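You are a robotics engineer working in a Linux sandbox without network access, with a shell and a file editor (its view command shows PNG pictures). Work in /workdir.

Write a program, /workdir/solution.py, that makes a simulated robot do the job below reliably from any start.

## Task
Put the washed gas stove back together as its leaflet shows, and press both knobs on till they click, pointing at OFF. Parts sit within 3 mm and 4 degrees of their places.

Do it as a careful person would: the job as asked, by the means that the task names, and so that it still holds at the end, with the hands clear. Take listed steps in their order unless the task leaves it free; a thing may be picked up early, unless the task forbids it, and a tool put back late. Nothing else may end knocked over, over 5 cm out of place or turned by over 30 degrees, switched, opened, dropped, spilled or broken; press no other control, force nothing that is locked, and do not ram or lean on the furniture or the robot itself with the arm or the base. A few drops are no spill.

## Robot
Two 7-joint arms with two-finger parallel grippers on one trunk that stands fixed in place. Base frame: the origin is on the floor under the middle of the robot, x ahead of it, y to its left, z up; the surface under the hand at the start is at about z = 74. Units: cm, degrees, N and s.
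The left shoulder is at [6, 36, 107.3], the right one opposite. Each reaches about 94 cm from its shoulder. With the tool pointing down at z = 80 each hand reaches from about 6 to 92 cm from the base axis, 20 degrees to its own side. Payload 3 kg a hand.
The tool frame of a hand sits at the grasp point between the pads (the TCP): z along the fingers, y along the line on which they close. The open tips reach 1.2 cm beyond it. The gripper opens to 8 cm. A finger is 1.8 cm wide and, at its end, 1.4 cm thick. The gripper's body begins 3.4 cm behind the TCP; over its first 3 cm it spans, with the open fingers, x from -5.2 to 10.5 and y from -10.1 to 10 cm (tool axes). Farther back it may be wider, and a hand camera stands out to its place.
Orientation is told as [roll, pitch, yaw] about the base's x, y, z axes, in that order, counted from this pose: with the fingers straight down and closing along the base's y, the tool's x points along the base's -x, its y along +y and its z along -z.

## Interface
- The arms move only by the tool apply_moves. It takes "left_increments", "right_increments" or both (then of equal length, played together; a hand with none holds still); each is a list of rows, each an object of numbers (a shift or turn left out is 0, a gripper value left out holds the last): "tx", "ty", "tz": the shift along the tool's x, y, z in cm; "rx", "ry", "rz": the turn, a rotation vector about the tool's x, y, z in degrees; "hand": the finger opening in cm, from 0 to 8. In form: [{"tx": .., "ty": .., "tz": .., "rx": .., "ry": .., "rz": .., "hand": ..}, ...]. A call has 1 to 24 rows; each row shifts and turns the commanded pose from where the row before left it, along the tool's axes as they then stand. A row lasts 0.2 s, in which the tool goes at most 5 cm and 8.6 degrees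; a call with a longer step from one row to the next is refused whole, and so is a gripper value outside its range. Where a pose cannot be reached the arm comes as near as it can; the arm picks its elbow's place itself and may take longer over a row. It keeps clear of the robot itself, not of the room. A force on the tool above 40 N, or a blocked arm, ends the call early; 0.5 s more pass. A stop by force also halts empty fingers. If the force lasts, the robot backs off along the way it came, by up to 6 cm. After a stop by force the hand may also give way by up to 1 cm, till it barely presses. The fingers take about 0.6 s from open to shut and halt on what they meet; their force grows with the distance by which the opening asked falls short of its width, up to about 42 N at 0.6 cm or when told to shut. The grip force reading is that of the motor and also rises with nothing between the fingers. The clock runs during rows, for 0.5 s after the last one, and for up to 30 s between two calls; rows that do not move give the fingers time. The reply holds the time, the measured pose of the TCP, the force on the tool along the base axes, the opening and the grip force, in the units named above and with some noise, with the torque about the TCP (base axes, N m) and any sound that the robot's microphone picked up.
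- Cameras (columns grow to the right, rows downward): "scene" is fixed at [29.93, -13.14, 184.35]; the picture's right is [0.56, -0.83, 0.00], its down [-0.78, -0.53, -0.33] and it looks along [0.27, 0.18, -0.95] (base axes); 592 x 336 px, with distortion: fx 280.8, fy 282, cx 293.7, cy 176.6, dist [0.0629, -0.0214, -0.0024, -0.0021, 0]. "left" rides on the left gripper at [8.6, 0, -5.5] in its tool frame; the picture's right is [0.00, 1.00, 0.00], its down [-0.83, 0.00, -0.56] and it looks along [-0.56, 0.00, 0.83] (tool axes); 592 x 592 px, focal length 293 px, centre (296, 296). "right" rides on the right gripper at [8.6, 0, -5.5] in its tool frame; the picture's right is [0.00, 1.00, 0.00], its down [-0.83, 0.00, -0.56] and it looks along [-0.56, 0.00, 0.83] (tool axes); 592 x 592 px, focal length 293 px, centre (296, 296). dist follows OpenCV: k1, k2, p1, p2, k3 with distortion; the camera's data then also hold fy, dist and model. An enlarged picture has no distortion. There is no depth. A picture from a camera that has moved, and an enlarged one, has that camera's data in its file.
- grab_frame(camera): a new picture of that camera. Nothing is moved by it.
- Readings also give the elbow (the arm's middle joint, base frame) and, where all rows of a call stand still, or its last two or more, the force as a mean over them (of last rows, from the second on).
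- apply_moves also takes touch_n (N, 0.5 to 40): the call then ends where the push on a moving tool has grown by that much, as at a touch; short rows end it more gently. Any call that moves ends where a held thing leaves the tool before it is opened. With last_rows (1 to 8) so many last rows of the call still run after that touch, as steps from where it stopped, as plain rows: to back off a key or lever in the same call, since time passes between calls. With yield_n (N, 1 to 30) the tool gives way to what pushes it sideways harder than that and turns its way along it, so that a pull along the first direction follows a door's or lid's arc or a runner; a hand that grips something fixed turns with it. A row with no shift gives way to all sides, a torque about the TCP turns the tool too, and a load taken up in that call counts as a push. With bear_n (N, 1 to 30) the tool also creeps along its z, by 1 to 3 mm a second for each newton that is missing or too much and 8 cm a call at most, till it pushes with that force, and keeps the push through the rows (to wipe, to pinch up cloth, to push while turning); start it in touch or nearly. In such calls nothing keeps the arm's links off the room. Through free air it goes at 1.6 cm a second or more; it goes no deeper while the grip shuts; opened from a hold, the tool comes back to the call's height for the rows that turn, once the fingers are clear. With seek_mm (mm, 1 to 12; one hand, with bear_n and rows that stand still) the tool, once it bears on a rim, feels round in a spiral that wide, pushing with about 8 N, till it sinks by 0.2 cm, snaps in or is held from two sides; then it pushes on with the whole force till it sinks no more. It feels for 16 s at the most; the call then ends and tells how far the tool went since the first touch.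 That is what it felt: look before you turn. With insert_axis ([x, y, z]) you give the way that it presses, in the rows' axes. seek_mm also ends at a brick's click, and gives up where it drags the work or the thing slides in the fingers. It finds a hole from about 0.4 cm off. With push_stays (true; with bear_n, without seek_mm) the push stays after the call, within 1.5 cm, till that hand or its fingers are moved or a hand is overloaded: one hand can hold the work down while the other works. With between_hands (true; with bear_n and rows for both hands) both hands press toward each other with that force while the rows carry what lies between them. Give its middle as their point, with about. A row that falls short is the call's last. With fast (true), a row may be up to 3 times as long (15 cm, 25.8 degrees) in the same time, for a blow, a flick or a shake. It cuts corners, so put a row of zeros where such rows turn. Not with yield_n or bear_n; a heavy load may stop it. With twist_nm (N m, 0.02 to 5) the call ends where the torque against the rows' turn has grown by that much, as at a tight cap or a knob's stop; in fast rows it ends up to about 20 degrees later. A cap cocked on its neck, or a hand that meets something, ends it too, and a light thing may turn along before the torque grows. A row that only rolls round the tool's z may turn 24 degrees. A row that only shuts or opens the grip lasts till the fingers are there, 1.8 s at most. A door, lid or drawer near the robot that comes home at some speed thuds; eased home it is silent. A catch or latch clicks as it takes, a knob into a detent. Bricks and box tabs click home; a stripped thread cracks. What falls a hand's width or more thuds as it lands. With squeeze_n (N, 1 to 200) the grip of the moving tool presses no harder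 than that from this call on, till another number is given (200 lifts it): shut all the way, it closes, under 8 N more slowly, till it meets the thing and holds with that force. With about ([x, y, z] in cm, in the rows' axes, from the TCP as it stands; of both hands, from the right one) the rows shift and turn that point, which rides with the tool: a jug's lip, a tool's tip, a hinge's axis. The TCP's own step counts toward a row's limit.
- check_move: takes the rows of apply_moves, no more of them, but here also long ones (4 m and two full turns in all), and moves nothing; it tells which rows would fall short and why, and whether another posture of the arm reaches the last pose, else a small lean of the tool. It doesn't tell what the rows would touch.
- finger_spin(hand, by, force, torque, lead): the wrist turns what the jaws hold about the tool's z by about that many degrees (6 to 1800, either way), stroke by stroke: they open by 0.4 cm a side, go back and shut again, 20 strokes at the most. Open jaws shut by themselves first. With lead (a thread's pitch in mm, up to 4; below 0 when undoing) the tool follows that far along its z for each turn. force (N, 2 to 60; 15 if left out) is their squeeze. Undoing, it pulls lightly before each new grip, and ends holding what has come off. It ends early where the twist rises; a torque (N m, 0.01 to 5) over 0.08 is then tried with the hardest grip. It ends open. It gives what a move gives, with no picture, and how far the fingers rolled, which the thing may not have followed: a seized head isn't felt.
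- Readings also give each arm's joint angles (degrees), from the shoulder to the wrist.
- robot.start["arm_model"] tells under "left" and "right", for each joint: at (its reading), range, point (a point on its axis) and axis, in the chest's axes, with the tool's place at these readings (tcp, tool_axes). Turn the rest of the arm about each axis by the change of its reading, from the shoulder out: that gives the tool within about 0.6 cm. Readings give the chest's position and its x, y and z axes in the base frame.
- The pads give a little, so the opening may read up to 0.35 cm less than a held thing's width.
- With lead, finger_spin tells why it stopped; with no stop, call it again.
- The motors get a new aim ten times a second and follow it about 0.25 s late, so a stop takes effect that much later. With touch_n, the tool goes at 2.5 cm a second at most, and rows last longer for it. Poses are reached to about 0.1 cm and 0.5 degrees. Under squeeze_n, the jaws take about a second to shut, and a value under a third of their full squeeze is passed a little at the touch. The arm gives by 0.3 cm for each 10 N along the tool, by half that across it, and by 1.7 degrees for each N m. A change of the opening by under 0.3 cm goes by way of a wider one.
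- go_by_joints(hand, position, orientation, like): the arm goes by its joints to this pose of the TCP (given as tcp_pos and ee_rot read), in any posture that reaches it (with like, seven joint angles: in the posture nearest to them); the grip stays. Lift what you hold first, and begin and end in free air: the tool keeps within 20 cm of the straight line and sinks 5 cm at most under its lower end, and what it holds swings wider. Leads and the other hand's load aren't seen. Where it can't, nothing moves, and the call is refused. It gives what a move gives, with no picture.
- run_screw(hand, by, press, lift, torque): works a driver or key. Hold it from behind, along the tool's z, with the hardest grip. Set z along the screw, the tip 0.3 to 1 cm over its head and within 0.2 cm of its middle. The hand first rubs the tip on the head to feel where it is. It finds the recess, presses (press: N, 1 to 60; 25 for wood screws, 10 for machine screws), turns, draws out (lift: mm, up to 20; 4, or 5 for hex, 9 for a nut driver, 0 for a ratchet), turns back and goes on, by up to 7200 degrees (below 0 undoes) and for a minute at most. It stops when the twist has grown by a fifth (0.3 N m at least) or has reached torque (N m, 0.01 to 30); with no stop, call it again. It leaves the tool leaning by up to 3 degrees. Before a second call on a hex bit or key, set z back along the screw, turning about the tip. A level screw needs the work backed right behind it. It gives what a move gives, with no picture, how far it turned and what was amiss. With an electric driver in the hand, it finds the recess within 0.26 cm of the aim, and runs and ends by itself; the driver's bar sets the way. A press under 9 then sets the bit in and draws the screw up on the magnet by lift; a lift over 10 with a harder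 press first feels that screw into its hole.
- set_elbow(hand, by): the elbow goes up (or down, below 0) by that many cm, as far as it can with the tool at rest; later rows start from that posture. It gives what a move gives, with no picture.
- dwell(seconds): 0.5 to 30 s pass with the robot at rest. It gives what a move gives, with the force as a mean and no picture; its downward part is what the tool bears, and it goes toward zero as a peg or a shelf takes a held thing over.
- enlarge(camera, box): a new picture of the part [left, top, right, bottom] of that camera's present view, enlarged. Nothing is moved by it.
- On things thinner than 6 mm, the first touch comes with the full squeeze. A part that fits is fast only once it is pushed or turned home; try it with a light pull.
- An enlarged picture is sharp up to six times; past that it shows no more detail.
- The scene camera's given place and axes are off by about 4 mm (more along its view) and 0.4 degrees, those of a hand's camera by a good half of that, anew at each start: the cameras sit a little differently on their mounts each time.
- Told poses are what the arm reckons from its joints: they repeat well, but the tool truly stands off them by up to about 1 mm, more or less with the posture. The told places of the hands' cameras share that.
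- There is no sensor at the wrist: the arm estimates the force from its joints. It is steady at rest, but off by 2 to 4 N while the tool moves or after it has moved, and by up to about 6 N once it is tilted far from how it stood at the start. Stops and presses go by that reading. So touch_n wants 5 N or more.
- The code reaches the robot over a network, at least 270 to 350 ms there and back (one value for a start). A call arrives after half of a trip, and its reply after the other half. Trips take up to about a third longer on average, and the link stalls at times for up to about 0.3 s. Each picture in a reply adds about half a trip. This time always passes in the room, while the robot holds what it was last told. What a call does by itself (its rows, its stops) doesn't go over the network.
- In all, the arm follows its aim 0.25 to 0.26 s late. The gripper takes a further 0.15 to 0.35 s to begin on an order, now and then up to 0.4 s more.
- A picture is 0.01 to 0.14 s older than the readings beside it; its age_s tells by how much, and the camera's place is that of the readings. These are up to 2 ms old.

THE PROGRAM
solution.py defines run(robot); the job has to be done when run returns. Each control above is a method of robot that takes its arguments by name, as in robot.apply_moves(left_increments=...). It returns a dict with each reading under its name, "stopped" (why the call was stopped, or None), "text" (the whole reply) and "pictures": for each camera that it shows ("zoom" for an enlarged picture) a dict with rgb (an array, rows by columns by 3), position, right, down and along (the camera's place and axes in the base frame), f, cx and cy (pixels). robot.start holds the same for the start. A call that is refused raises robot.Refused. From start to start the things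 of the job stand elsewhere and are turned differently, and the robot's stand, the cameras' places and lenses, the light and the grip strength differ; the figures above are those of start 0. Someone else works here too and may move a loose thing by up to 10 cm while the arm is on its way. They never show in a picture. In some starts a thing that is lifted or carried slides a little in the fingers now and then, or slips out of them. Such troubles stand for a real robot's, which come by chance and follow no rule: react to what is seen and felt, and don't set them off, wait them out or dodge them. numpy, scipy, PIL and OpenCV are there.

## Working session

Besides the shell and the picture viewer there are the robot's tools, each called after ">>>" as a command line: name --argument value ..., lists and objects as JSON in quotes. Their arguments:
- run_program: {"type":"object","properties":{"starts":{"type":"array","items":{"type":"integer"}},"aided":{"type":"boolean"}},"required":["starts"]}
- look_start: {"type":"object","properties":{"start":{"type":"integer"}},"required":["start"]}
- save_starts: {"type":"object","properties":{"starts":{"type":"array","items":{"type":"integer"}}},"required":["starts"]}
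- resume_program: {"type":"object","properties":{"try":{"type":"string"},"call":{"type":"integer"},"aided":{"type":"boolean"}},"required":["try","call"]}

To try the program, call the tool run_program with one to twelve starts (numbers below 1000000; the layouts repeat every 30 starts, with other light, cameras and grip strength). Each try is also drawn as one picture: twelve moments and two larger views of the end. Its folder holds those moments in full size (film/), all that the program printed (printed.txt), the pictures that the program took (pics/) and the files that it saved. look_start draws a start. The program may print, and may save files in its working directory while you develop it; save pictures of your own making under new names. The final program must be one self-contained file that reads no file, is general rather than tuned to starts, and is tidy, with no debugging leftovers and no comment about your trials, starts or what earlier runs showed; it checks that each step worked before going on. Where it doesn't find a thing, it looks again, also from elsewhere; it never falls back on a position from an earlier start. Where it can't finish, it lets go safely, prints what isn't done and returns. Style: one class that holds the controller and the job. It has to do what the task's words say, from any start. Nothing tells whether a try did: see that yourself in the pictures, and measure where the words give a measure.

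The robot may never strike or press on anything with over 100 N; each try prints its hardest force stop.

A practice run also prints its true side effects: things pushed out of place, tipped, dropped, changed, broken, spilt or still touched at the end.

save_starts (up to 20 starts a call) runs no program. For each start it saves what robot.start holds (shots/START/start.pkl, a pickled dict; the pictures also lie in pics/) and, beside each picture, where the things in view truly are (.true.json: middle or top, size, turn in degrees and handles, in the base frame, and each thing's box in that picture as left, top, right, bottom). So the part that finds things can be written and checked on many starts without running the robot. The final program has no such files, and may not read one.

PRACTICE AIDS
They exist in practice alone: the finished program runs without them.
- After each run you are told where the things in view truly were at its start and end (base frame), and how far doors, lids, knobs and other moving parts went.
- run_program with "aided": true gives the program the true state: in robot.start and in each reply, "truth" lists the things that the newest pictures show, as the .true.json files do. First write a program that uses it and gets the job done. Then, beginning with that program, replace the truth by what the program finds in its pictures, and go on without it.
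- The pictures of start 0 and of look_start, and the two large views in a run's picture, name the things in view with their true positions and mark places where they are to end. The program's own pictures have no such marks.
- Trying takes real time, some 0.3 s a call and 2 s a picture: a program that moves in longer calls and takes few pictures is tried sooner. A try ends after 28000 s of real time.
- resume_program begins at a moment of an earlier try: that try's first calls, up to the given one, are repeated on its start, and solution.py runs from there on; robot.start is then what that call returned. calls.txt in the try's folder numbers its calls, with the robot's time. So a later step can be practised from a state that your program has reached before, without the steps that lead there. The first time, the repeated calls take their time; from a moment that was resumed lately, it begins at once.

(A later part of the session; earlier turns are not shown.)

```bash
cd /workdir && sed -n 1,370p src/c_job.py
```

```text
# ---------------------------------------------------------------- the job

TABLE = 74.0                    # about; the stove's fit tells it closely
LOOKOUTS = [("left", 58, 30), ("right", 58, -28), ("left", 36, 32), ("right", 36, -30),
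            ("left", 52, 0), ("left", 62, 48), ("right", 60, -52), ("right", 36, 0)]
FURNITURE = 9.0                 # height over the table that is left to what stands beside it
HOVER = 3.5                     # height over a grasp or a seat from which the hand looks again
PLAIN_POSTURE = [-30, -34, 0, 147, 0, 67, -30]      # joint angles of a parked arm
FAINT, LIKELY, SURE = 0.3, 0.47, 0.55               # how well a thing's edges agree with pictures


class StoveJob:
    """Moves the arms, looks, and works through the leaflet's steps."""

    def __init__(self, robot):
        self.robot = robot
        self.state = robot.start
        self.shoulder = {hand: np.add(self.state["chest position"],
                                      robot.start["arm_model"][hand]["point"][0]) for hand in SIDE}
        self.mount = {hand: np.eye(4) for hand in SIDE}     # a camera's true place in its told one
        self.stove = {}                                     # the stove's pose as each arm finds it
        self.placed = []                                    # parts that are on, in its frame
        self.first_overview = None                          # the scene before anything is moved
        self.surveys = []                                   # (hand, views) of the table
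        self.clutter = np.zeros((0, 3))                     # points of whatever else stands about
        self.clutter_tree = cKDTree(self.clutter)
        self.table_ends = {}                                # y of the table's edge at either side
        self.vacated = []                                   # where parts have lain on the table
        self.tracks = []                                    # (part, point) where one was let go
        self.clicked = False                                # a knob has clicked on and stayed on

    # ------------------------------------------------------------ moving

    def act(self, control, **arguments):
        reply = getattr(self.robot, control)(**arguments)
        if "left_tcp_pos" in reply:
            self.state = reply
        heard = str(reply.get("heard"))
        if "snap" in heard or "pop" in heard:
            self.clicked = heard.rfind("snap") > heard.rfind("pop")
        return reply

    def play(self, hand, rows, **options):
        return self.act("apply_moves", **{f"{hand}_increments": rows}, **options)

    def tool(self, hand):
        turn = Rotation.from_euler("xyz", self.state[f"{hand}_ee_rot"], degrees=True)
        return frame(self.state[f"{hand}_tcp_pos"], turn.as_rotvec(degrees=True)) @ DOWN

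    def width(self, hand):
        return self.state[f"{hand}_width"]

    def twist(self, hand):
        """How far the upper arm is turned out of its plain posture."""
        return abs(self.state[f"{hand}_joint angles"][2])

    def strain(self, hand, poses):
        return strain(self.shoulder[hand], SIDE[hand], poses)

    def bearing(self, hand, point):
        x, y = point[:2] - self.shoulder[hand][:2]
        return np.degrees(np.arctan2(y, x))

    def between(self, hand, start, end, shares):
        """Poses on the straight way, turning the way round that the last joint allows."""
        headings, leans = [], []
        for pose in (start, end):
            middle = self.bearing(hand, pose[:3, 3]) - 45 * SIDE[hand]
            headings.append(middle + wrap(heading(pose @ DOWN) - middle))
            leans.append(rotation_of(spin(-headings[-1]) @ pose @ DOWN))
        ends = np.c_[[start[:3, 3], end[:3, 3]], np.outer(headings, (0, 0, 1)), leans]
        mixed = ends[0] + np.outer(shares, ends[1] - ends[0])
        return frame(mixed[:, :3], mixed[:, 3:6]) @ frame(turn=mixed[:, 6:]) @ DOWN

    def legs(self, hand, start, end, step):
        """The way as runs of poses, one a row, that begin and end gently and fit into a call."""
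        rough = self.between(hand, start, end, np.linspace(0, 1, 9))
        turn = 8 * max(norm(rotation_of(inv(a) @ b)) for a, b in itertools.pairwise(rough))
        rows = max(norm(end[:3, 3] - start[:3, 3]) / step, turn / 7.5, 0.01)
        count = int(np.ceil(rows / 18))
        pace = np.r_[0.3, 0.7, np.ones(max(0, int(np.ceil(rows / count)) - 2)), 0.7, 0.3]
        return [list(self.between(hand, start, end, (k + np.cumsum(pace) / pace.sum()) / count))
                for k in range(count)]

    def move(self, hand, *goals, step=4.5, width=None, **options):
        """Goes straight from goal to goal, till it is stopped. Tells whether it arrived."""
        last = self.tool(hand)
        calls = [[]]
        for start, end in itertools.pairwise([last, *goals]):
            for leg in self.legs(hand, start, end, step):
                if len(calls[-1]) + len(leg) > 22:
                    calls.append([])
                calls[-1] += leg
        for poses in calls:
            rows = []
            for pose in poses:
                change = inv(last) @ pose
                values = map(float, (*change[:3, 3], *rotation_of(change)))
                rows.append(dict(zip(("tx", "ty", "tz", "rx", "ry", "rz"), values)))
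                last = pose
            if width is not None:
                rows[0]["hand"] = float(width)
            reply = self.play(hand, rows + [{"tz": 0.0}] * 2, **options)
            if reply["stopped"] or not self.is_at(hand, last, 1.5):
                return False
        return self.is_at(hand, last, 0.6)

    def is_at(self, hand, pose, within):
        off = inv(pose) @ self.tool(hand)
        return norm(off[:3, 3]) < within and norm(rotation_of(off)) < 6 * max(within, 0.5)

    def ease(self, hand, goal, step, touch, within):
        """Goes slowly toward the goal, till it is that near or touches something. The force
        reading wavers, so a touch counts only once it is felt twice at the same place."""
        for _ in range(4):
            before = self.tool(hand)
            self.move(hand, goal, step=step, touch_n=touch)
            if self.is_at(hand, goal, within) or self.is_at(hand, before, 0.15):
                return

    def grip(self, hand, width):
        self.play(hand, [{"hand": float(np.clip(width, 0, 8))}, {"tz": 0.0}])

    def rise(self, hand, height):
        self.move(hand, raised(self.tool(hand), height), step=2.5)

    # ------------------------------------------------------------ keeping clear

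    def assembly(self, hand):
        """The stove and the parts on it, as (shape, pose)."""
        if hand not in self.stove:
            return []
        return [(shape, self.stove[hand] @ at) for shape, at in [(STOVE, np.eye(4)), *self.placed]]

    def table(self, hand):
        return self.stove[hand][2, 3] if hand in self.stove else TABLE

    def note_clutter(self, hand, views):
        """Takes in what a stereo pair shows above the table, in place of older low points there.
        Lone specks in mid-air are left out."""
        points = stereo_points(*views)
        points = points[(points[:, 2] > self.table(hand) + 0.7) & (points[:, 2] < TABLE + 40)]
        old = self.clutter
        if len(old):
            shown = np.all([sample(view.open, project(view, old))[0] > 0 for view in views], 0)
            old = old[~shown | (old[:, 2] > TABLE + 12)]
        points = np.unique(np.round(np.vstack([old, points]) / 0.6), axis=0) * 0.6
        company = cKDTree(points).query_ball_point(points, 6, return_length=True)
        self.clutter = points[(company >= 10) | (points[:, 2] < TABLE + 10)]
        self.forget(*self.assembly(hand))

    def forget(self, *things):
        """Leaves things whose shapes are known out of the clutter."""
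        for shape, pose in things:
            if shape is STOVE:
                gap = box_distance(moved(inv(pose), self.clutter), (-15, -15, -1), (13, 15, 29))
            else:
                gap = distance_to(shape, pose, self.clutter)
            self.clutter = self.clutter[gap > 1]
        beside = [grid(np.arange(15, 115, 1.2), y + SIDE[hand] * np.arange(3.5, 30, 1.2),
                       [TABLE + FURNITURE]) for hand, y in self.table_ends.items()]
        tops = np.vstack([self.clutter, *beside])
        columns = tops[:, None] - np.outer(np.arange(0, 9, 1.5), (0, 0, 1))
        self.clutter_tree = cKDTree(columns[columns[..., 2] > TABLE])

    def find_table_ends(self):
        """Finds the table's side edges. Furniture beyond them is too plain to show in stereo."""
        line = polyline([(45, 0, 0), (85, 0, 0)], 0.5)
        for hand, views in self.surveys[:2]:
            poses = frame(grid([0], SIDE[hand] * np.arange(20, 70, 0.2), [self.table(hand)]))
            score = np.min([rate(view, line, poses, 2) for view in views], 0)
            if score.max() > FAINT:
                self.table_ends[hand] = poses[score.argmax(), 1, 3]
        self.forget()

    def crowding(self, hand, poses, width, load=None):
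        """For each tool pose, how much the hand and its load lack of the room that they should
        keep: to the table and the stove, and to the clutter (weighed the more, the nearer)."""
        points, room = hand_points(width)
        if load is not None:
            carried = moved(load[1], thinned(load[0].edges, 150)[:, :3])
            points, room = np.vstack([points, carried]), np.r_[room, np.full(len(carried), 1.3)]
        points = moved(poses, points)
        gap = clearance(points, self.assembly(hand), self.table(hand))
        loose = self.clutter_tree.query(points, distance_upper_bound=2.5)[0]
        loose = np.maximum(room + 0.7 - loose, 0).max(-1)
        return np.maximum(room - gap, 0).max(-1), loose * np.maximum(loose, 1) ** 2

    def travel(self, hand, goal, width=None, load=None):
        """Goes up, across and down to the goal, by the lowest way that is clear and in reach.
        Tells whether it arrived; an empty hand that did not draws up."""
        start = self.tool(hand)
        opening = max(width or 0, self.width(hand))
        least, way = np.inf, []
        for lift, back in itertools.product((0, 2, 4, 7, 10, 14, 20), (0, 8, 16)):
            height = max(start[2, 3], goal[2, 3]) + lift
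            above = [raised(pose, height - pose[2, 3]) for pose in (start, goal)]
            outward = [(pose[:3, 3] - self.shoulder[hand]) * (1, 1, 0) for pose in above]
            drawn = [frame(-unit(out) * np.clip(norm(out) - 66, 0, back)) @ pose
                     for out, pose in zip(outward, above)]
            across = [above[0], *drawn, above[1]]
            poses = np.array([pose for a, b in itertools.pairwise(across)
                              if a is drawn[0] or not np.allclose(a, b)
                              for leg in self.legs(hand, a, b, 3) for pose in leg])
            cost = 50 * np.isinf(self.strain(hand, poses)).mean() + 0.01 * (lift + back / 4)
            if cost < least:
                firm, loose = self.crowding(hand, poses, opening, load)
                cost += 3 * firm.max() + loose.max()
                if cost < least:
                    least, way = cost, across
        way = [b for a, b in itertools.pairwise([start, *way, goal]) if not np.allclose(a, b)]
        arrived = self.move(hand, *(way or [goal]), width=width, step=3.5 if load else 4.5)
        if not arrived and load is None:
            self.rise(hand, max(0, TABLE + 33 - self.tool(hand)[2, 3]))
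        return arrived

    def park(self, hand):
        """Takes a hand out of the other's way, in a plain posture. Tells whether it is there."""
        position = [38.0, 54.0 * SIDE[hand], TABLE + 36]
        pose = frame(position) @ DOWN
        arrived = self.is_at(hand, pose, 2) or self.travel(hand, pose)
        if self.tool(hand)[2, 3] > TABLE + 30 and (self.twist(hand) > 10 or not arrived):
            with contextlib.suppress(self.robot.Refused):
                self.act("go_by_joints", hand=hand, position=position, orientation=[0, 0, 0],
                         like=PLAIN_POSTURE)
        return self.is_at(hand, pose, 4)

    def use(self, hand):
        """Clears the way for one hand."""
        if not (self.park(OTHER[hand]) or self.park(OTHER[hand])):
            raise RuntimeError(f"the {OTHER[hand]} arm does not get out of the way")
        if self.twist(hand) > 28:
            self.park(hand)
        return hand

    # ------------------------------------------------------------ looking

    def look(self, hand, point=None, radius=None):
        """A view of the hand's camera; enlarged round `point` if a radius is given."""
        tool = self.tool(hand)
        if radius is None:
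            picture = self.act("grab_frame", camera=hand)["pictures"][hand]
        else:
            whole = self.robot.start["pictures"][hand]
            size = min(whole["rgb"].shape[:2])
            x, y, depth = moved(inv(tool @ CAMERA), np.array([point]))[0]
            half = np.clip(whole["f"] * radius / depth, size / 10, size / 2)
            middle = np.array([whole["cx"], whole["cy"]]) + whole["f"] * np.array([x, y]) / depth
            left, top = (np.clip(middle, half, size - half) - half).astype(int).tolist()
            box = [left, top, left + int(2 * half), top + int(2 * half)]
            picture = self.act("enlarge", camera=hand, box=box)["pictures"]["zoom"]
        return make_view(picture, self.mount[hand], tool, self.width(hand))

    def viewpoint(self, hand, point, distance, turn=0, tilt=0):
        """A clear tool pose in reach from which the camera has `point` well above the fingers."""
        poses = []
        for more_tilt, farther in itertools.product(range(0, 41, 8), (0, 5, 10)):
            pose = (spin(self.bearing(hand, point)) @ frame(turn=(0, -tilt - more_tilt, 0))
                    @ spin(turn) @ DOWN)
            target = CAMERA @ np.r_[(distance + farther) * unit(np.array([0, -0.16, 1])), 1]
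            poses.append(frame(point - (pose @ target)[:3]) @ pose)
        poses = np.array(poses)
        firm, loose = self.crowding(hand, raised(poses, -1), 8)
        cost = np.minimum(self.strain(hand, poses), 99) + 3 * firm + loose
        return poses[np.argmin(cost + 0.02 * np.arange(len(poses)))]

    def look_twice(self, hand, pose, baseline, point=None, radius=None):
        """A stereo pair from either side of a tool pose."""
        self.travel(hand, pose @ frame((0, -baseline / 2, 0)), width=8)
        first = self.look(hand, point, radius)
        self.move(hand, self.tool(hand) @ frame((0, baseline, 0)))
        return [first, self.look(hand, point, radius)]

    def survey(self, hand, x, y):
        """Looks over the table from high up, with the camera above (x, y)."""
        self.use(hand)
        pose = frame(turn=(0, 8, 0)) @ DOWN
        pose[:3, 3] = np.subtract((x, y, TABLE + 42), (pose @ CAMERA)[:3, 3])
        views = self.look_twice(hand, pose, 9)
        self.note_clutter(hand, views)
        self.surveys.append((hand, views))

    def overview(self):
        """The scene camera's picture with both arms parked."""
        for hand in SIDE:
            self.park(hand)
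        return self.act("grab_frame", camera="scene")["pictures"]["scene"]

    def nearer_hand(self, point):
        return min(SIDE, key=lambda hand: norm(point - self.shoulder[hand]))

    def in_reach(self, point):
        return (point[0] > 20 and norm((point - self.shoulder[self.nearer_hand(point)])[:2]) < 96
                and all(SIDE[hand] * (point[1] - y) < 1 for hand, y in self.table_ends.items()))

    # ------------------------------------------------------------ the stove

    def find_stove(self):
        """Finds the stove in the surveys, adding more of them until it is found."""
        self.survey(*LOOKOUTS[0])
        for lookout in LOOKOUTS[1:]:
            self.survey(*lookout)
            views = [view for _, pair in self.surveys for view in pair]
            guesses = [best_turn(STOVE, pose, views, 360) for view in views[::2]
                       for pose in scan(BURNER, view, TABLE, (30, -48), (94, 48), count=2)]
            pose, agreed = best_of(fit([(STOVE, guess)], views, (0.5, 0.5, 0.5, 0, 0, 2))
                                   for guess in guesses)
            if agreed > FAINT:
                self.stove = {hand: pose for hand in SIDE}
                self.forget((STOVE, pose))
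                return
        raise RuntimeError("the stove is not found")

    def calibrate(self, hand):
        """Finds the stove's pose and the camera's place on the hand from views round the burner."""
        self.use(hand)
        stove, sights = self.stove[hand], []
        for distance, turn, tilt, radius in (
                (30, 0, 0, None), (21, 55, 0, 8.5), (21, -110, 0, 8.5), (21, -45, 0, 8.5),
                (21, 0, -14, 8.5), (22, 0, 20, 8.5)):
            point = (stove @ (0 if radius else -4, 0, 7.5, 1))[:3]
            self.travel(hand, self.viewpoint(hand, point, distance, turn * SIDE[hand], tilt), 8)
            view = self.look(hand, point, radius)
            pose, agreed = fit([(STOVE, stove)], [view], (0.4, 0.4, 0.4, 0.3, 0.3, 0.5))
            if agreed > FAINT:
                edges = turned_edges(visible_edges(view, [(STOVE, pose)]), inv(pose))
                sights.append((view, edges, match(view, edges, pose, 3)))
        if len(sights) < 4:
            raise RuntimeError("the stove is not seen well enough")

        def poses(values):
            return frame(values[:3]) @ stove @ spin(values[3]), frame(values[4:7], values[7:])

        def misses(values):
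            pose, mount = poses(values)
            rows = [values[4:] * 4]
            for view, edges, found in sights:
                where = pixels(view, moved(inv(view.told @ mount) @ pose, edges[:, :3]))
                miss = ((where - found.where) * found.normal).sum(1) - found.offset
                rows.append(miss * found.weight * found.points[:, 2] / view.f / 0.04)
            return np.concatenate(rows)

        solution = least_squares(misses, np.zeros(10), loss="soft_l1")
        self.stove[hand], self.mount[hand] = poses(solution.x)
        for owner, views in self.surveys:
            for view in views:
                view.camera = view.told @ self.mount[owner]

    # ------------------------------------------------------------ finding a loose part

    def could_lie(self, hand, part, pose):
        """Whether the part in this pose stays out of the table, the stove and its own twin."""
        solids = self.assembly(hand)
        if any(shape is part and norm((at - pose)[:2, 3]) < 2.5 for shape, at in solids):
            return False
        return clearance(moved(pose, part.skin), solids, self.table(hand)).min() > -0.4

    def spot(self, part, hand, views, low, high):
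        """(pose, agreement) wherever the views may show the part standing on the table."""
        stove, found = self.assembly(hand)[:1], []
        guesses = [pose for view in views
                   for pose in scan(part, view, self.table(hand), low, high, stove)
                   if colour_fits(part, pose, view, stove) and self.could_lie(hand, part, pose)]
        for count, pose in enumerate(guesses):
            if all(norm(pose[:3, 3] - earlier[:3, 3]) > 0.5 for earlier in guesses[:count]):
                pose = best_turn(part, pose, views, part.period)
                pose, agreed = fit([(part, pose)], views, (0.2, 0.2, 0.05, 0, 0, 2), stove)
                if all(colour_fits(part, pose, view, stove) for view in views):
```

```bash
cd /workdir && sed -n 371,740p src/c_job.py
```

```text
                    found.append((pose, agreed))
        return found

    def spot_fallen(self, part, hand, views, point):
        """The same for a part that may lie in any attitude, also on the stove."""
        solids, found = self.assembly(hand), []
        views = [without(view, solids) for view in views]
        for pose in rummage(part, views, point, solids, self.table(hand)):
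            pose, _ = fit([(part, pose)], views, (0.3, 0.3, 0.3, 4, 4, 4), solids)
            pose = best_turn(part, pose, views, part.period)
            pose, agreed = fit([(part, pose)], views, (0.2, 0.2, 0.2, 3, 3, 3), solids)
            if self.could_lie(hand, part, pose) and all(
                    colour_fits(part, pose, view, solids) for view in views):
                found.append((pose, agreed))
        return found

    def close_views(self, hand, part, pose):
        point = (pose @ (0, 0, part.height / 2, 1))[:3] + (0, 0, part.height / 2)
        viewpoint = self.viewpoint(hand, point, 18 + 0.8 * part.radius, tilt=-8)
        return self.look_twice(hand, viewpoint, 10, point, 1.2 * part.radius + 1.5)

    def look_for(self, part, point, fallen):
        """Looks round a point. Returns the part's pose there, or None."""
        hand = self.use(self.nearer_hand(point))
        solids = self.assembly(hand)
        point = np.r_[point[:2], surface_heights([point[:2]], solids, self.table(hand))]
        views = self.look_twice(hand, self.viewpoint(hand, point, 22 + part.radius), 6)
        self.note_clutter(hand, views)
        found = self.spot(part, hand, views, point[:2] - 16, point[:2] + 16)
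        if fallen:
            self.travel(hand, self.viewpoint(hand, point, 22 + part.radius, -90 * SIDE[hand]))
            found += self.spot_fallen(part, hand, [*views, self.look(hand)], point)
        pose, agreed = best_of(found)
        if agreed < FAINT or not self.in_reach(pose[:3, 3]):
            return None
        if agreed > SURE and not fallen:
            return pose
        rivals = [other for other, a in found
                  if a > 0.6 * agreed and norm(other[:3, 3] - pose[:3, 3]) < 4]
        views = self.close_views(hand, part, pose)
        pose, agreed = best_of(fit([(part, rival)], views, (0.2, 0.2, 0.2, 3, 3, 3), solids)
                               for rival in [*rivals, upside_down(part, pose)])
        if agreed < LIKELY or not all(colour_fits(part, pose, view, solids) for view in views):
            return None
        if part is CROWN:
            return ported(pose, views, solids)
        return pointed(pose, views) if part is KNOB else pose

    def hints(self, part, surveys):
        """(agreement, point) wherever the surveys may show the part, the likeliest first."""
        found = [(agreed, pose[:3, 3]) for hand, views in surveys
                 for pose, agreed in self.spot(part, hand, views, (24, -72), (104, 72))
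                 if self.in_reach(pose[:3, 3])]
        return sorted(found, key=lambda hint: -hint[0])

    def places_to_look(self, part, traces):
        """Points at which to look for a part, the likeliest first, and whether it may have fallen
        there. `traces` are its last known places. New pictures are taken as the points run out."""
        yield from ((point, True) for point in traces)
        hints = self.hints(part, self.surveys)
        if not traces:
            yield from ((point, False) for agreed, point in hints if agreed > LIKELY)
        yield from ((point, True) for which, point in self.tracks[::-1] if which is part)
        if self.vacated:
            changes = appeared(self.first_overview, self.overview(), TABLE + 2)
            yield from ((point, True) for point in [*filter(self.in_reach, changes)][:4])
        for lookout in [*LOOKOUTS[2:], *LOOKOUTS[:2]]:
            self.survey(*lookout)
            hints = sorted(hints + self.hints(part, self.surveys[-1:]), key=lambda hint: -hint[0])
            yield from ((point, bool(traces)) for agreed, point in hints if agreed > LIKELY)
        yield from ((point, True) for _, point in hints[:10])

    def sightings(self, part, traces):
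        """Poses in which the part is seen lying loose, for as long as there are places to look."""
        tried = []
        for point, fallen in self.places_to_look(part, traces):
            if all(norm((point - old)[:2]) > 4 or fallen > then for old, then in tried):
                tried.append((point, fallen))
                pose = self.look_for(part, point, fallen)
                if pose is not None:
                    yield pose

    # ------------------------------------------------------------ planning a grasp

    @staticmethod
    def seat_target(part, place):
        """A target: the poses (in the stove's frame) in which a part may be set down, and how."""
        poses = place @ spin(np.arange(0, 360, part.period or 15))
        return SimpleNamespace(poses=poses, on_table=False, slide=part.slide, tilt=40,
                               snaps=part is KNOB)

    def table_target(self, part, point):
        """A target for laying a part down where there is room near a point, to take it anew."""
        room = self.clutter_tree.query(self.vacated)[0] - part.radius
        places = np.array(self.vacated)[room >= min(7, room.max())]
        places = places[np.argsort(norm(places - point, axis=1))[:3]]
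        places = moved(inv(self.stove["left"]), places)
        poses = frame(places[:, None] * (1, 1, 0)) @ spin(np.arange(0, 360, 15))
        return SimpleNamespace(poses=poses.reshape(-1, 4, 4), on_table=True, slide=0.4, tilt=96,
                               snaps=False)

    def placings(self, hand, part, target, held):
        """Ways to set down a part that lies as `held` in the tool, the easiest first: (cost, the
        part's pose when it is down, how high above that the fingers have to let go)."""
        attitude = laid_down(part, held) if target.on_table else np.eye(4)
        seats = self.stove[hand] @ target.poses @ attitude
        tools = seats @ inv(held)
        costs = np.maximum(self.strain(hand, tools), self.strain(hand, raised(tools, HOVER)))
        costs += max(lean(attitude) - 21, 0) / 3
        lifts = np.arange(0, target.slide + 0.01, 0.1)
        found = []
        for k in np.argsort(costs)[:12 if target.on_table else 6]:
            if np.isfinite(costs[k]):
                poses = frame(grid([0], [0], lifts)) @ tools[k]
                firm, loose = self.crowding(hand, poses, part.width + part.play[1])
                level = np.argmin(firm + 0.01 * lifts)
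                if firm[level] < 0.5:
                    cost = costs[k] + 4 * firm[level] + loose[level] + lifts[level]
                    found.append((cost, seats[k], lifts[level]))
        return sorted(found, key=lambda item: item[0])

    def plan(self, part, pose, target, failed):
        """The hand and the grasp (in the part's frame) that suit both the pick and the target.
        Tool poses in which a pick has failed count against their like."""
        options = []
        for hand, (tilt, grasp) in itertools.product(SIDE, grasps(part, target.tilt)):
            tool = pose @ grasp
            cost = self.strain(hand, tool) + 0.02 * abs(tilt)
            cost += (tilt ** 2 + lean(tool @ DOWN) ** 2) / 1150
            cost += sum(who == hand and norm(rotation_of(inv(old) @ tool)) < 25
                        for who, old in failed)
            if target.snaps:                        # the camera reads the pointer best lengthwise
                cost += 0.5 * grasp[0, 1] ** 2
            options.append((cost, hand, grasp))
        least, best = np.inf, (None, None)
        for cost, hand, grasp in sorted(options, key=lambda item: item[0]):
            if cost >= least:
                break
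            poses = np.array([backed(pose @ grasp, distance) for distance in (0, 2, 5)])
            firm, loose = self.crowding(hand, poses, part.width + part.play[0])
            cost += 4 * firm.max() + 2 * loose.max() if firm.max() < 0.6 else np.inf
            if cost < least:
                placings = self.placings(hand, part, target, inv(grasp))
                cost += placings[0][0] if placings else np.inf
            if cost < least:
                least, best = cost, (hand, grasp)
        return best

    # ------------------------------------------------------------ picking and placing

    def holds(self, hand, part):
        return self.width(hand) > 0.45 * part.width and self.state[f"{hand}_finger_force"] > 5

    def take(self, hand, part, pose, grasp):
        """From just off the grasp: looks again, goes in and grips. Returns the part's pose in the
        tool frame, or None if the hand has drawn back without it."""
        spread = (0.2, 0.2, 0.03, 0, 0, 1 if part.period else 0)
        if lean(pose) > 8:
            spread = (0.15, 0.15, 0.15, 1, 1, 1)
        pose, agreed = fit([(part, pose)], [self.look(hand)], spread, self.assembly(hand))
        if agreed < FAINT:
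            return None
        self.move(hand, backed(pose @ grasp, 2))
        self.ease(hand, pose @ grasp, step=0.4, touch=8, within=0.25)
        if self.is_at(hand, pose @ grasp, 0.45):
            self.grip(hand, 0)
            if abs(self.width(hand) - part.width) < min(0.7, 0.6 * part.width):
                return inv(self.tool(hand)) @ pose
            self.grip(hand, part.width + part.play[0])
        self.move(hand, backed(self.tool(hand), HOVER), step=2.5)
        return None

    def pick(self, hand, part, pose, grasp):
        """Takes the part up. Returns its pose in the tool frame, or None if it isn't held."""
        self.use(hand)
        if not self.travel(hand, backed(pose @ grasp, HOVER), part.width + part.play[0]):
            return None
        held = self.take(hand, part, pose, grasp)
        if held is not None:
            self.rise(hand, HOVER)
        return held if self.holds(hand, part) else None

    def in_hand(self, hand, part, held):
        """The part's pose in the tool frame, as the camera shows it now."""
        tool, view, solids = self.tool(hand), self.look(hand), self.assembly(hand)
        found = []
        for doubt in (1, 3):
            spread = doubt * np.array([0.25, 0.08, 0.25, 2, 4, 4])
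            found.append(fit([(part, tool @ held)], [view], spread, solids, tool))
            if found[-1][1] > SURE:
                break
        pose, agreed = best_of(found)
        if agreed < FAINT:
            return held
        if part is KNOB:
            views = [self.look(hand, (pose @ (0, 0, 1.5, 1))[:3], 3.0)]
            pose, _ = fit([(part, pose)], views, (0.05, 0.05, 0.05, 1, 1, 2), solids)
            pose = pointed(pose, views)
        seen = inv(tool) @ pose
        return seen if part.period else seen @ spin(-heading(inv(held) @ seen))

    def line_up(self, hand, part, target, held):
        """Carries the part to just above the target. Returns its hold, and a placing or None."""
        placing = None
        for _ in range(4):
            placings = self.placings(hand, part, target, held)
            if not placings:
                return held, None
            if placing is None:
                placing = placings[0]
                hover = raised(placing[1], HOVER) @ inv(held)
                arrived = self.travel(hand, hover, load=(part, held))
            else:
                placing = min(placings, key=lambda other: norm(other[1] - placing[1]))
                arrived = self.move(hand, raised(placing[1], HOVER) @ inv(held), step=1)
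            if not arrived or not self.holds(hand, part):
                return held, None
            before, held = held, self.in_hand(hand, part, held)
            change = inv(before) @ held
            if norm(change[:3, 3]) < 0.2 and norm(rotation_of(change)) < 2:
                break
        return held, placing

    def lower(self, hand, part, target, held, placing, feel):
        """Lowers the part, feeling for the way if asked to. Tells whether it got there."""
        _, seat, lift = placing
        goal = raised(seat, lift) @ inv(held)
        near = 0.6 if target.snaps else max(0.25, target.slide + 0.1 - lift)

        def left_to_go():
            return self.tool(hand)[2, 3] - goal[2, 3]

        self.move(hand, raised(goal, HOVER - lift - 0.3), step=1)
        if not self.holds(hand, part):
            return False
        self.ease(hand, raised(goal, 0.1 if lift else -0.2), step=0.3, touch=6, within=0.45)
        if feel and self.holds(hand, part) and left_to_go() > near:
            self.play(hand, [{"tz": 0.0}] * 4, bear_n=8, seek_mm=4,
                      insert_axis=(-self.tool(hand)[2, :3]).tolist())
        if not target.snaps:
            return left_to_go() < near
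        if not self.clicked and left_to_go() < 1 and self.holds(hand, part):
            self.move(hand, raised(self.tool(hand), -left_to_go() - 0.5), step=0.2, touch_n=22)
        return self.clicked

    def let_go(self, hand, play):
        self.grip(hand, self.width(hand) + play)
        self.move(hand, backed(self.tool(hand), HOVER), step=2.5)

    def put_down(self, hand):
        """Sets whatever the hand holds on what is under it."""
        floor = raised(self.tool(hand), TABLE - self.tool(hand)[2, 3])
        self.ease(hand, floor, step=0.5, touch=7, within=0.5)
        self.let_go(hand, 0.8)

    def put(self, hand, part, target, held):
        """Sets the part in the hand down at the target, or on the table if that fails.
        Returns where it left the hand."""
        table = self.table_target(part, self.tool(hand)[:3, 3])
        for count, target in enumerate([target] * 3 + [table] * 2):
            held, placing = self.line_up(hand, part, target, held)
            feel = count in (1, 2) or target.snaps
            down = placing and self.lower(hand, part, target, held, placing, feel)
            where = (self.tool(hand) @ held)[:3, 3]
            if down or not self.holds(hand, part):
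                self.let_go(hand, part.play[1])
                return where
            self.rise(hand, 2)
        self.put_down(hand)
        return where

    # ------------------------------------------------------------ the steps

    def bring(self, part, place, traces, failed):
        """Takes the part to its place, or else lays it on the table so that the next hold can.
        Returns the hand that had it, and the points where the part may be now."""
        seat = self.seat_target(part, place)
        for pose in self.sightings(part, traces):
            origin = pose[:3, 3]
            if not traces:
                self.vacated.append(origin)
            self.forget((part, pose))
            table = self.table_target(part, origin)
            ways = [(part, seat), (part, table)]
            if part.under:
                ways.append((from_below(part), table))
            for side, target in ways:
                hand, grasp = self.plan(side, pose, target, failed)
                if hand is None:
                    continue
                held = self.pick(hand, side, pose, grasp)
                if held is None:
                    failed.append((hand, pose @ grasp))
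                    return hand, [origin]
                return hand, [self.put(hand, side, target, held), origin]
        raise RuntimeError(f"the {part.name} is not found where a hand can take it")

    def check(self, hand, part, place):
        """The part's pose in the stove's frame if it is seen in its place, else None."""
        seat = self.stove[hand] @ place
        views = self.close_views(hand, part, seat)
        spread = (0.15, 0.15, 0.15, 1.5, 1.5, 3 if part.period else 0)
        pose, agreed = fit([(part, seat)], views, spread, self.assembly(hand))
        off = inv(seat) @ (pointed(pose, views) if part is KNOB else pose)
        turn = abs(wrap(heading(off), part.period)) if part.period else 0
        shift = max(norm(off[:2, 3]), abs(off[2, 3]))
        if agreed > LIKELY and shift < 0.27 and lean(off) < 3 and turn < 3:
            return place @ off
        return None

    def fit_part(self, part, place, traces=()):
        """Does one step of the leaflet, till the part is seen in its place.
        Tells whether the part has come down elsewhere on the stove before that."""
        hand, failed, strayed, self.clicked = "right", [], False, False
        for _ in range(12):
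            if traces:
                x, y, _ = moved(inv(self.stove[hand]), np.array(traces))[0]
                if norm(place[:2, 3] - (x, y)) < 2:
                    found = self.check(self.use(hand), part, place)
                    if found is not None and (self.clicked or part is not KNOB):
                        self.placed.append((part, found))
                        return strayed
                strayed |= np.hypot(x, y) < part.radius + 6
            hand, traces = self.bring(part, place, traces, failed)
            self.tracks.append((part, traces[0]))
        raise RuntimeError(f"the {part.name} does not go into its place")

    def mind_crown_cover(self):
        """Puts the crown cover back if a falling part has knocked it off."""
        for count, (part, _) in enumerate(self.placed[:-1]):
            if part is CROWN_COVER:
                del self.placed[count]
                place = frame((0, 0, part.seat))
                self.fit_part(part, place, [(self.stove["right"] @ place)[:3, 3]])

    def run(self):
        try:
            self.first_overview = self.overview()
            self.find_stove()
            self.calibrate("right")
            self.calibrate("left")
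            self.find_table_ends()
            for part, place in STEPS:
                if self.fit_part(part, place):
                    self.mind_crown_cover()
        except (self.robot.Refused, RuntimeError) as trouble:
            print("Giving up:", trouble)
        for hand in SIDE:
            if self.state[f"{hand}_finger_force"] > 20 and 0.15 < self.width(hand) < 7:
                self.put_down(hand)
            self.park(hand)
        left_over = [part.name for part, _ in STEPS]
        for part, _ in self.placed:
            left_over.remove(part.name)
        if left_over:
            print("Not done:", ", ".join(left_over))
        else:
            print("The stove is together, and both knobs are on at OFF.")


def run(robot):
    StoveJob(robot).run()
```

```bash
cd /workdir && cat dev/tail.py dev/ev.sh dev/lg.sh dev/edge.py dev/load.py; ls runs dev
```

```text
# ======== development only
import pickle as _pk, time as _time, sys as _sys, traceback as _tb
_NAMES = {'drip ring': 'drip ring', 'burner base': 'burner base', 'flame ring': 'brass flame ring', 'ring cover': 'burner ring cover', 'crown': 'brass crown', 'crown cover': 'crown cover', 'pan support': 'pan support', 'knob': 'stove knob', 'stove': 'gas stove'}
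_J = SimpleNamespace(job=None, calls=0, views=0, log=open('log.txt', 'w'), truth=[], fits=[])
def _p(*a):
    print('[%d %.0fs]' % (_J.calls, _J.job.state['t']), *a, file=_J.log, flush=True)
def _f(T):
    return '(%.2f %.2f %.2f h%.1f l%.1f)' % (*T[:3, 3], heading(T), lean(T))
def _t(name, T=None):
    c = [t for t in _J.truth if t['name'] == _NAMES.get(name)]
    if T is not None: c = sorted(c, key=lambda t: norm(np.array(t['centre']) - T[:3, 3]))[:1]
    return ' '.join('TRUE %s h%d l%d foot %.1f' % (t['centre'], wrap(t['yaw'] + 90), t['tilt'], t['foot_top_z'][0]) for t in c)
cv2.setNumThreads(1)
_fit = fit
def fit(things, views, spread, others=(), pivot=None):
    r = _fit(things, views, spread, others, pivot)
    who = _sys._getframe(1).f_code.co_name
    if who == '<genexpr>': who = 'inspect'
    if who not in ('spot', 'spot_fallen') or r[1] > 0.4:
        _p('   fit', len(_J.fits), who, things[0][0].name, [v.id for v in views], _f(things[0][1]), '->', _f(r[0]), 'q%.2f' % r[1], _t(things[0][0].name, r[0]))
        _J.fits.append(dict(who=who, things=[(s.name, p) for s, p in things], views=[v.id for v in views], cams=[v.camera for v in views], spread=spread, others=[(s.name, p) for s, p in others], pivot=pivot, result=r))
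    return r
_mv = make_view
def make_view(picture, mount, tool, width):
    v = _mv(picture, mount, tool, width); v.id = _J.views; _J.views += 1; _J.last = v
    _pk.dump(dict(picture={k: x for k, x in picture.items() if k != 'rgb'}, mount=mount, tool=tool, width=width, truth=_J.truth, call=_J.calls), open('v%03d.pkl' % v.id, 'wb'))
    return v
class Dev(StoveJob):
    def act(self, control, **k):
        before = self.state
        r = super().act(control, **k); _J.calls += 1
        if 'truth' in r: _J.truth = r['truth']
        if control == 'go_by_joints': _p('  JOINTS', k['hand'], before[k['hand'] + '_joint angles'], '->', r[k['hand'] + '_joint angles'], r[k['hand'] + '_tcp_pos'])
        if r.get('stopped') or r.get('heard') or 'short' in r['text']:
            h = 'left' if 'left_increments' in k else 'right'
            _p('  !', control, (r.get('stopped') or '')[:110], 'heard', r.get('heard'), [l[:160] for l in r['text'].split('\n') if 'short' in l], r.get(h + '_tcp_pos'), r.get(h + '_ft_force'), 'w', r.get(h + '_width'))
        return r
    def travel(self, hand, goal, width=None, load=None):
        r = super().travel(hand, goal, width, load)
        if not r: _p('  travel failed', hand, _f(goal @ DOWN), _f(self.tool(hand) @ DOWN), self.state[hand + '_joint angles'], self.strain(hand, goal))
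        return r
    def in_hand(self, hand, part, held):
        r = super().in_hand(hand, part, held)
        _p('   held', _f(self.tool(hand) @ r), _t(part.name, self.tool(hand) @ r), 'change', _f(inv(held) @ r))
        return r
def _wrap(name):
    def f(self, *a, **k):
        t0 = _time.process_time()
        r = getattr(StoveJob, name)(self, *a, **k)
        def s(x):
            if isinstance(x, np.ndarray) and x.shape == (4, 4): return _f(x if x[2, 2] > 0 else x @ DOWN)
            if isinstance(x, SimpleNamespace): return getattr(x, 'name', 'view')
            if isinstance(x, (tuple, list)): return '[' + ' '.join(s(y) for y in x) + ']'
            if isinstance(x, (float, np.ndarray)): return str(np.round(x, 2))
            return str(x)
        extra = ''
        if a and isinstance(a[0], str) and a[0] in SIDE and name in ('pick', 'lower', 'line_up', 'let_go'):
            extra = 'tool %s w %.2f J %s' % (_f(self.tool(a[0]) @ DOWN), self.width(a[0]), np.round(self.state[a[0] + '_joint angles']).astype(int).tolist())
        if name == 'find_table_ends': extra = str(self.table_ends)
        if name == 'calibrate': extra = '%s mount %s %s' % (_f(self.stove[a[0]]), self.mount[a[0]][:3, 3].round(2), rotation_of(self.mount[a[0]]).round(2))
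        _p(name.upper(), *[s(x) for x in a[:2]], '=>', s(r), extra, 'cpu %.0f' % (_time.process_time() - t0))
        return r
    setattr(Dev, name, f)
for _n in ('find_stove', 'calibrate', 'find', 'look_for', 'survey', 'plan', 'pick', 'line_up', 'lower', 'let_go', 'check', 'fit_part', 'put', 'turn_over', 'take', 'bring', 'find_table_ends', 'mind_crown_cover', 'plan_pass', 'put_down'):
    if hasattr(StoveJob, _n): _wrap(_n)
def run(robot):
    _J.job = Dev(robot)
    try:
        _J.job.run()
    finally:
        import resource; _p('memory', resource.getrusage(0).ru_maxrss // 1000, 'cpu', _time.process_time())
        _pk.dump(_J.fits, open('fits.pkl', 'wb'))
        _pk.dump({k: getattr(_J.job, k) for k in ('mount', 'stove', 'clutter', 'shoulder')}, open('job.pkl', 'wb'))
#!/bin/bash
# events of a run
for d in /workdir/runs/$1*; do echo "== $d"; grep -E "PICK.*None|CHECK.*None|LOOK_FOR.*None|LOWER.*False|LINE_UP.*None|failed|JOINTS|left the tool|heard [^Ns]|blocked|over 40|SURVEY|memory|short" $d/log.txt | grep -v -E "^\[[0-9] |^\[10 " | cut -c1-${2:-190}; done
#!/bin/bash
# short log of a run
cut -c1-${2:-200} /workdir/runs/$1*/log.txt | grep -v -e " spot " -e " calibrate " -e SURVEY -e "LET_GO" -e "^.* FIND " -e "find_stove"
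exec(open('/workdir/dev/dense.py').read().split("if __name__")[0])
for run in sorted(glob.glob('runs/0[01][01289]_start*')):
    if not glob.glob(run+'/job.pkl') or run<'runs/008': continue
    j=pickle.load(open(run+'/job.pkl','rb')); st=j['stove']['left']
    out=[]
    for hand,ids in (('left',(0,1)),('right',(2,3))):
        vs=[load_view(run,i) for i in ids]
        for v in vs: v.camera=v.told@j['mount'][hand]
        line=polyline([(-20,0,0),(20,0,0)],0.5)
        off=SIDE[hand]*np.arange(20,70,0.2)
        sc=np.min([rate(v,line,st@frame(grid([0],off,[0])),2) for v in vs],0)
        k=sc.argmax(); rest=sc[abs(off-off[k])>2].max()
        out.append('%s %.1f %.2f (next %.2f)'%(hand,off[k],sc[k],rest))
        if hand=='left':
            p=moved(inv(st),dense(*vs)[0]); q=p[(p[:,1]>off[k])&(p[:,2]>6.5)&(p[:,2]<15)]
            if len(q)>200: out.append('sofa x %.0f..%.0f y %.1f z %.1f/%.1f n%d'%(*np.percentile(q[:,0],(1,99)),np.percentile(q[:,1],.5),*np.percentile(q[:,2],(50,98)),len(q)))
    print(run[5:],F(st),*out,sep=' | ')
import sys, pickle, json, time, glob
exec(open('/workdir/src/a_geometry.py').read()+open('/workdir/src/b_vision.py').read()+open('/workdir/src/c_job.py').read())
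sys.path.insert(0,'/workdir/dev')
from mont import mont
NAMES={'drip ring':DRIP_RING,'burner base':BURNER_BASE,'brass flame ring':FLAME_RING,'burner ring cover':RING_COVER,'brass crown':CROWN,'crown cover':CROWN_COVER,'pan support':SUPPORT,'stove knob':KNOB,'gas stove':STOVE}
BYNAME={s.name:s for s in list(NAMES.values())+[BURNER]}
def F(T): return '(%.2f %.2f %.2f h%.1f l%.1f)' % (*T[:3, 3], heading(T), lean(T))
def true_pose(t):
    s=NAMES[t['name']]; c=t['centre']
    if s is STOVE: return frame((c[0]+.72,c[1],74))
    return frame((c[0],c[1],t['foot_top_z'][0]),(0,0,t['yaw']+90))
def overlay(view,things,others=(),im=None,col=(0,255,0)):
    if im is None:
        im=view.rgb[...,::-1].copy(); im[view.open==0]//=2
    e=visible_edges(view,things,others)
    if len(e):
        for u,v in project(view,e[:,:3]): cv2.circle(im,(int(u*8),int(v*8)),4,col,-1,cv2.LINE_AA,3)
    return im
def pics_of(run):
    return sorted(f for f in glob.glob(run+'/pics/*.png'))
def load_view(run,i):
    d=pickle.load(open(f'{run}/v{i:03d}.pkl','rb'))
    if 'jpg' in d: rgb=cv2.imdecode(d['jpg'],1)[...,::-1].copy()
    else:
        fs=[f for f in pics_of(run) if not f.split('/')[-1].startswith('000_') and '_scene' not in f]
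        rgb=cv2.imread(fs[i])[...,::-1].copy()
    v=make_view(dict(d['picture'],rgb=rgb),d['mount'],d['tool'],d['width']); v.d=d; v.id=i
    return v
def mock_job(start):
    j=StoveJob(SimpleNamespace(start=pickle.load(open(f'/workdir/shots/{start}/start.pkl','rb'))))
    return j
def truth_of(i):
    T=[]
    for c in ('scene','left','right'):
        for t in json.load(open(f'/workdir/shots/{i}/pics/000_{c}.true.json'))['things']:
            if not any(u['name']==t['name'] and norm(np.subtract(u['centre'],t['centre']))<0.5 for u in T): T.append(t)
    return T
def refit(run,k,spread=None):
    f=pickle.load(open(run+'/fits.pkl','rb'))[k]
    vs=[load_view(run,i) for i in f['views']]
    for v,c in zip(vs,f['cams']): v.camera=c
    f['things']=[(BYNAME[n],p) for n,p in f['things']]; f['others']=[(BYNAME[n],p) for n,p in f['others']]
    return f,vs
def crop(v,things,others,r,size=400):
    s,p=things[0]; c=project(v,(p@(0,0,s.height/2,1))[None,:3])[0]; h=v.f*r/norm(v.camera[:3,3]-p[:3,3]); k=size/2/h
    M=np.array([[k,0,size/2-k*c[0]],[0,k,size/2-k*c[1]]])
    im=cv2.warpAffine(v.rgb[...,::-1].copy(),M,(size,size),flags=cv2.INTER_CUBIC)
    e=visible_edges(v,things,others)
    if len(e):
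        for u,w in project(v,e[:,:3])@M[:,:2].T+M[:,2]: cv2.circle(im,(int(u*8),int(w*8)),5,(0,255,0),-1,cv2.LINE_AA,3)
    return im
dev:
base.py
bflip.sh
c1.py
cal0_left.pkl
cal0_right.pkl
col.py
dense.py
e1.py
e2.py
e3.py
e4.py
edge.py
ev.sh
flip.py
k1.py
k2.py
lg.sh
load.py
m2.py
m3.py
m4.py
m5.py
m6.py
meas.py
mock.py
mont.py
near.py
o.png
p1.py
q1.py
q2.py
r1.py
s1.py
s2.py
s3.py
sg.sh
stage.py
t1.py
t2.py
tail.py
tip.py

runs:
002_start0
003_start0
004_start0
005_start0
006_start0
007_start0
007_start1
007_start2
007_start3
008_start0
008_start1
008_start11
008_start2
008_start3
008_start4
008_start5
008_start6
008_start7
008_start8
009_start1
009_start2
009_start6
009_start7
010_start10
010_start11
010_start12
010_start5
010_start8
010_start9
011_start13
011_start14
011_start15
011_start16
011_start17
011_start18
012_start12
012_start3
012_start7
012_start9
013_start19
013_start33
013_start38
013_start40
013_start45
013_start46
```

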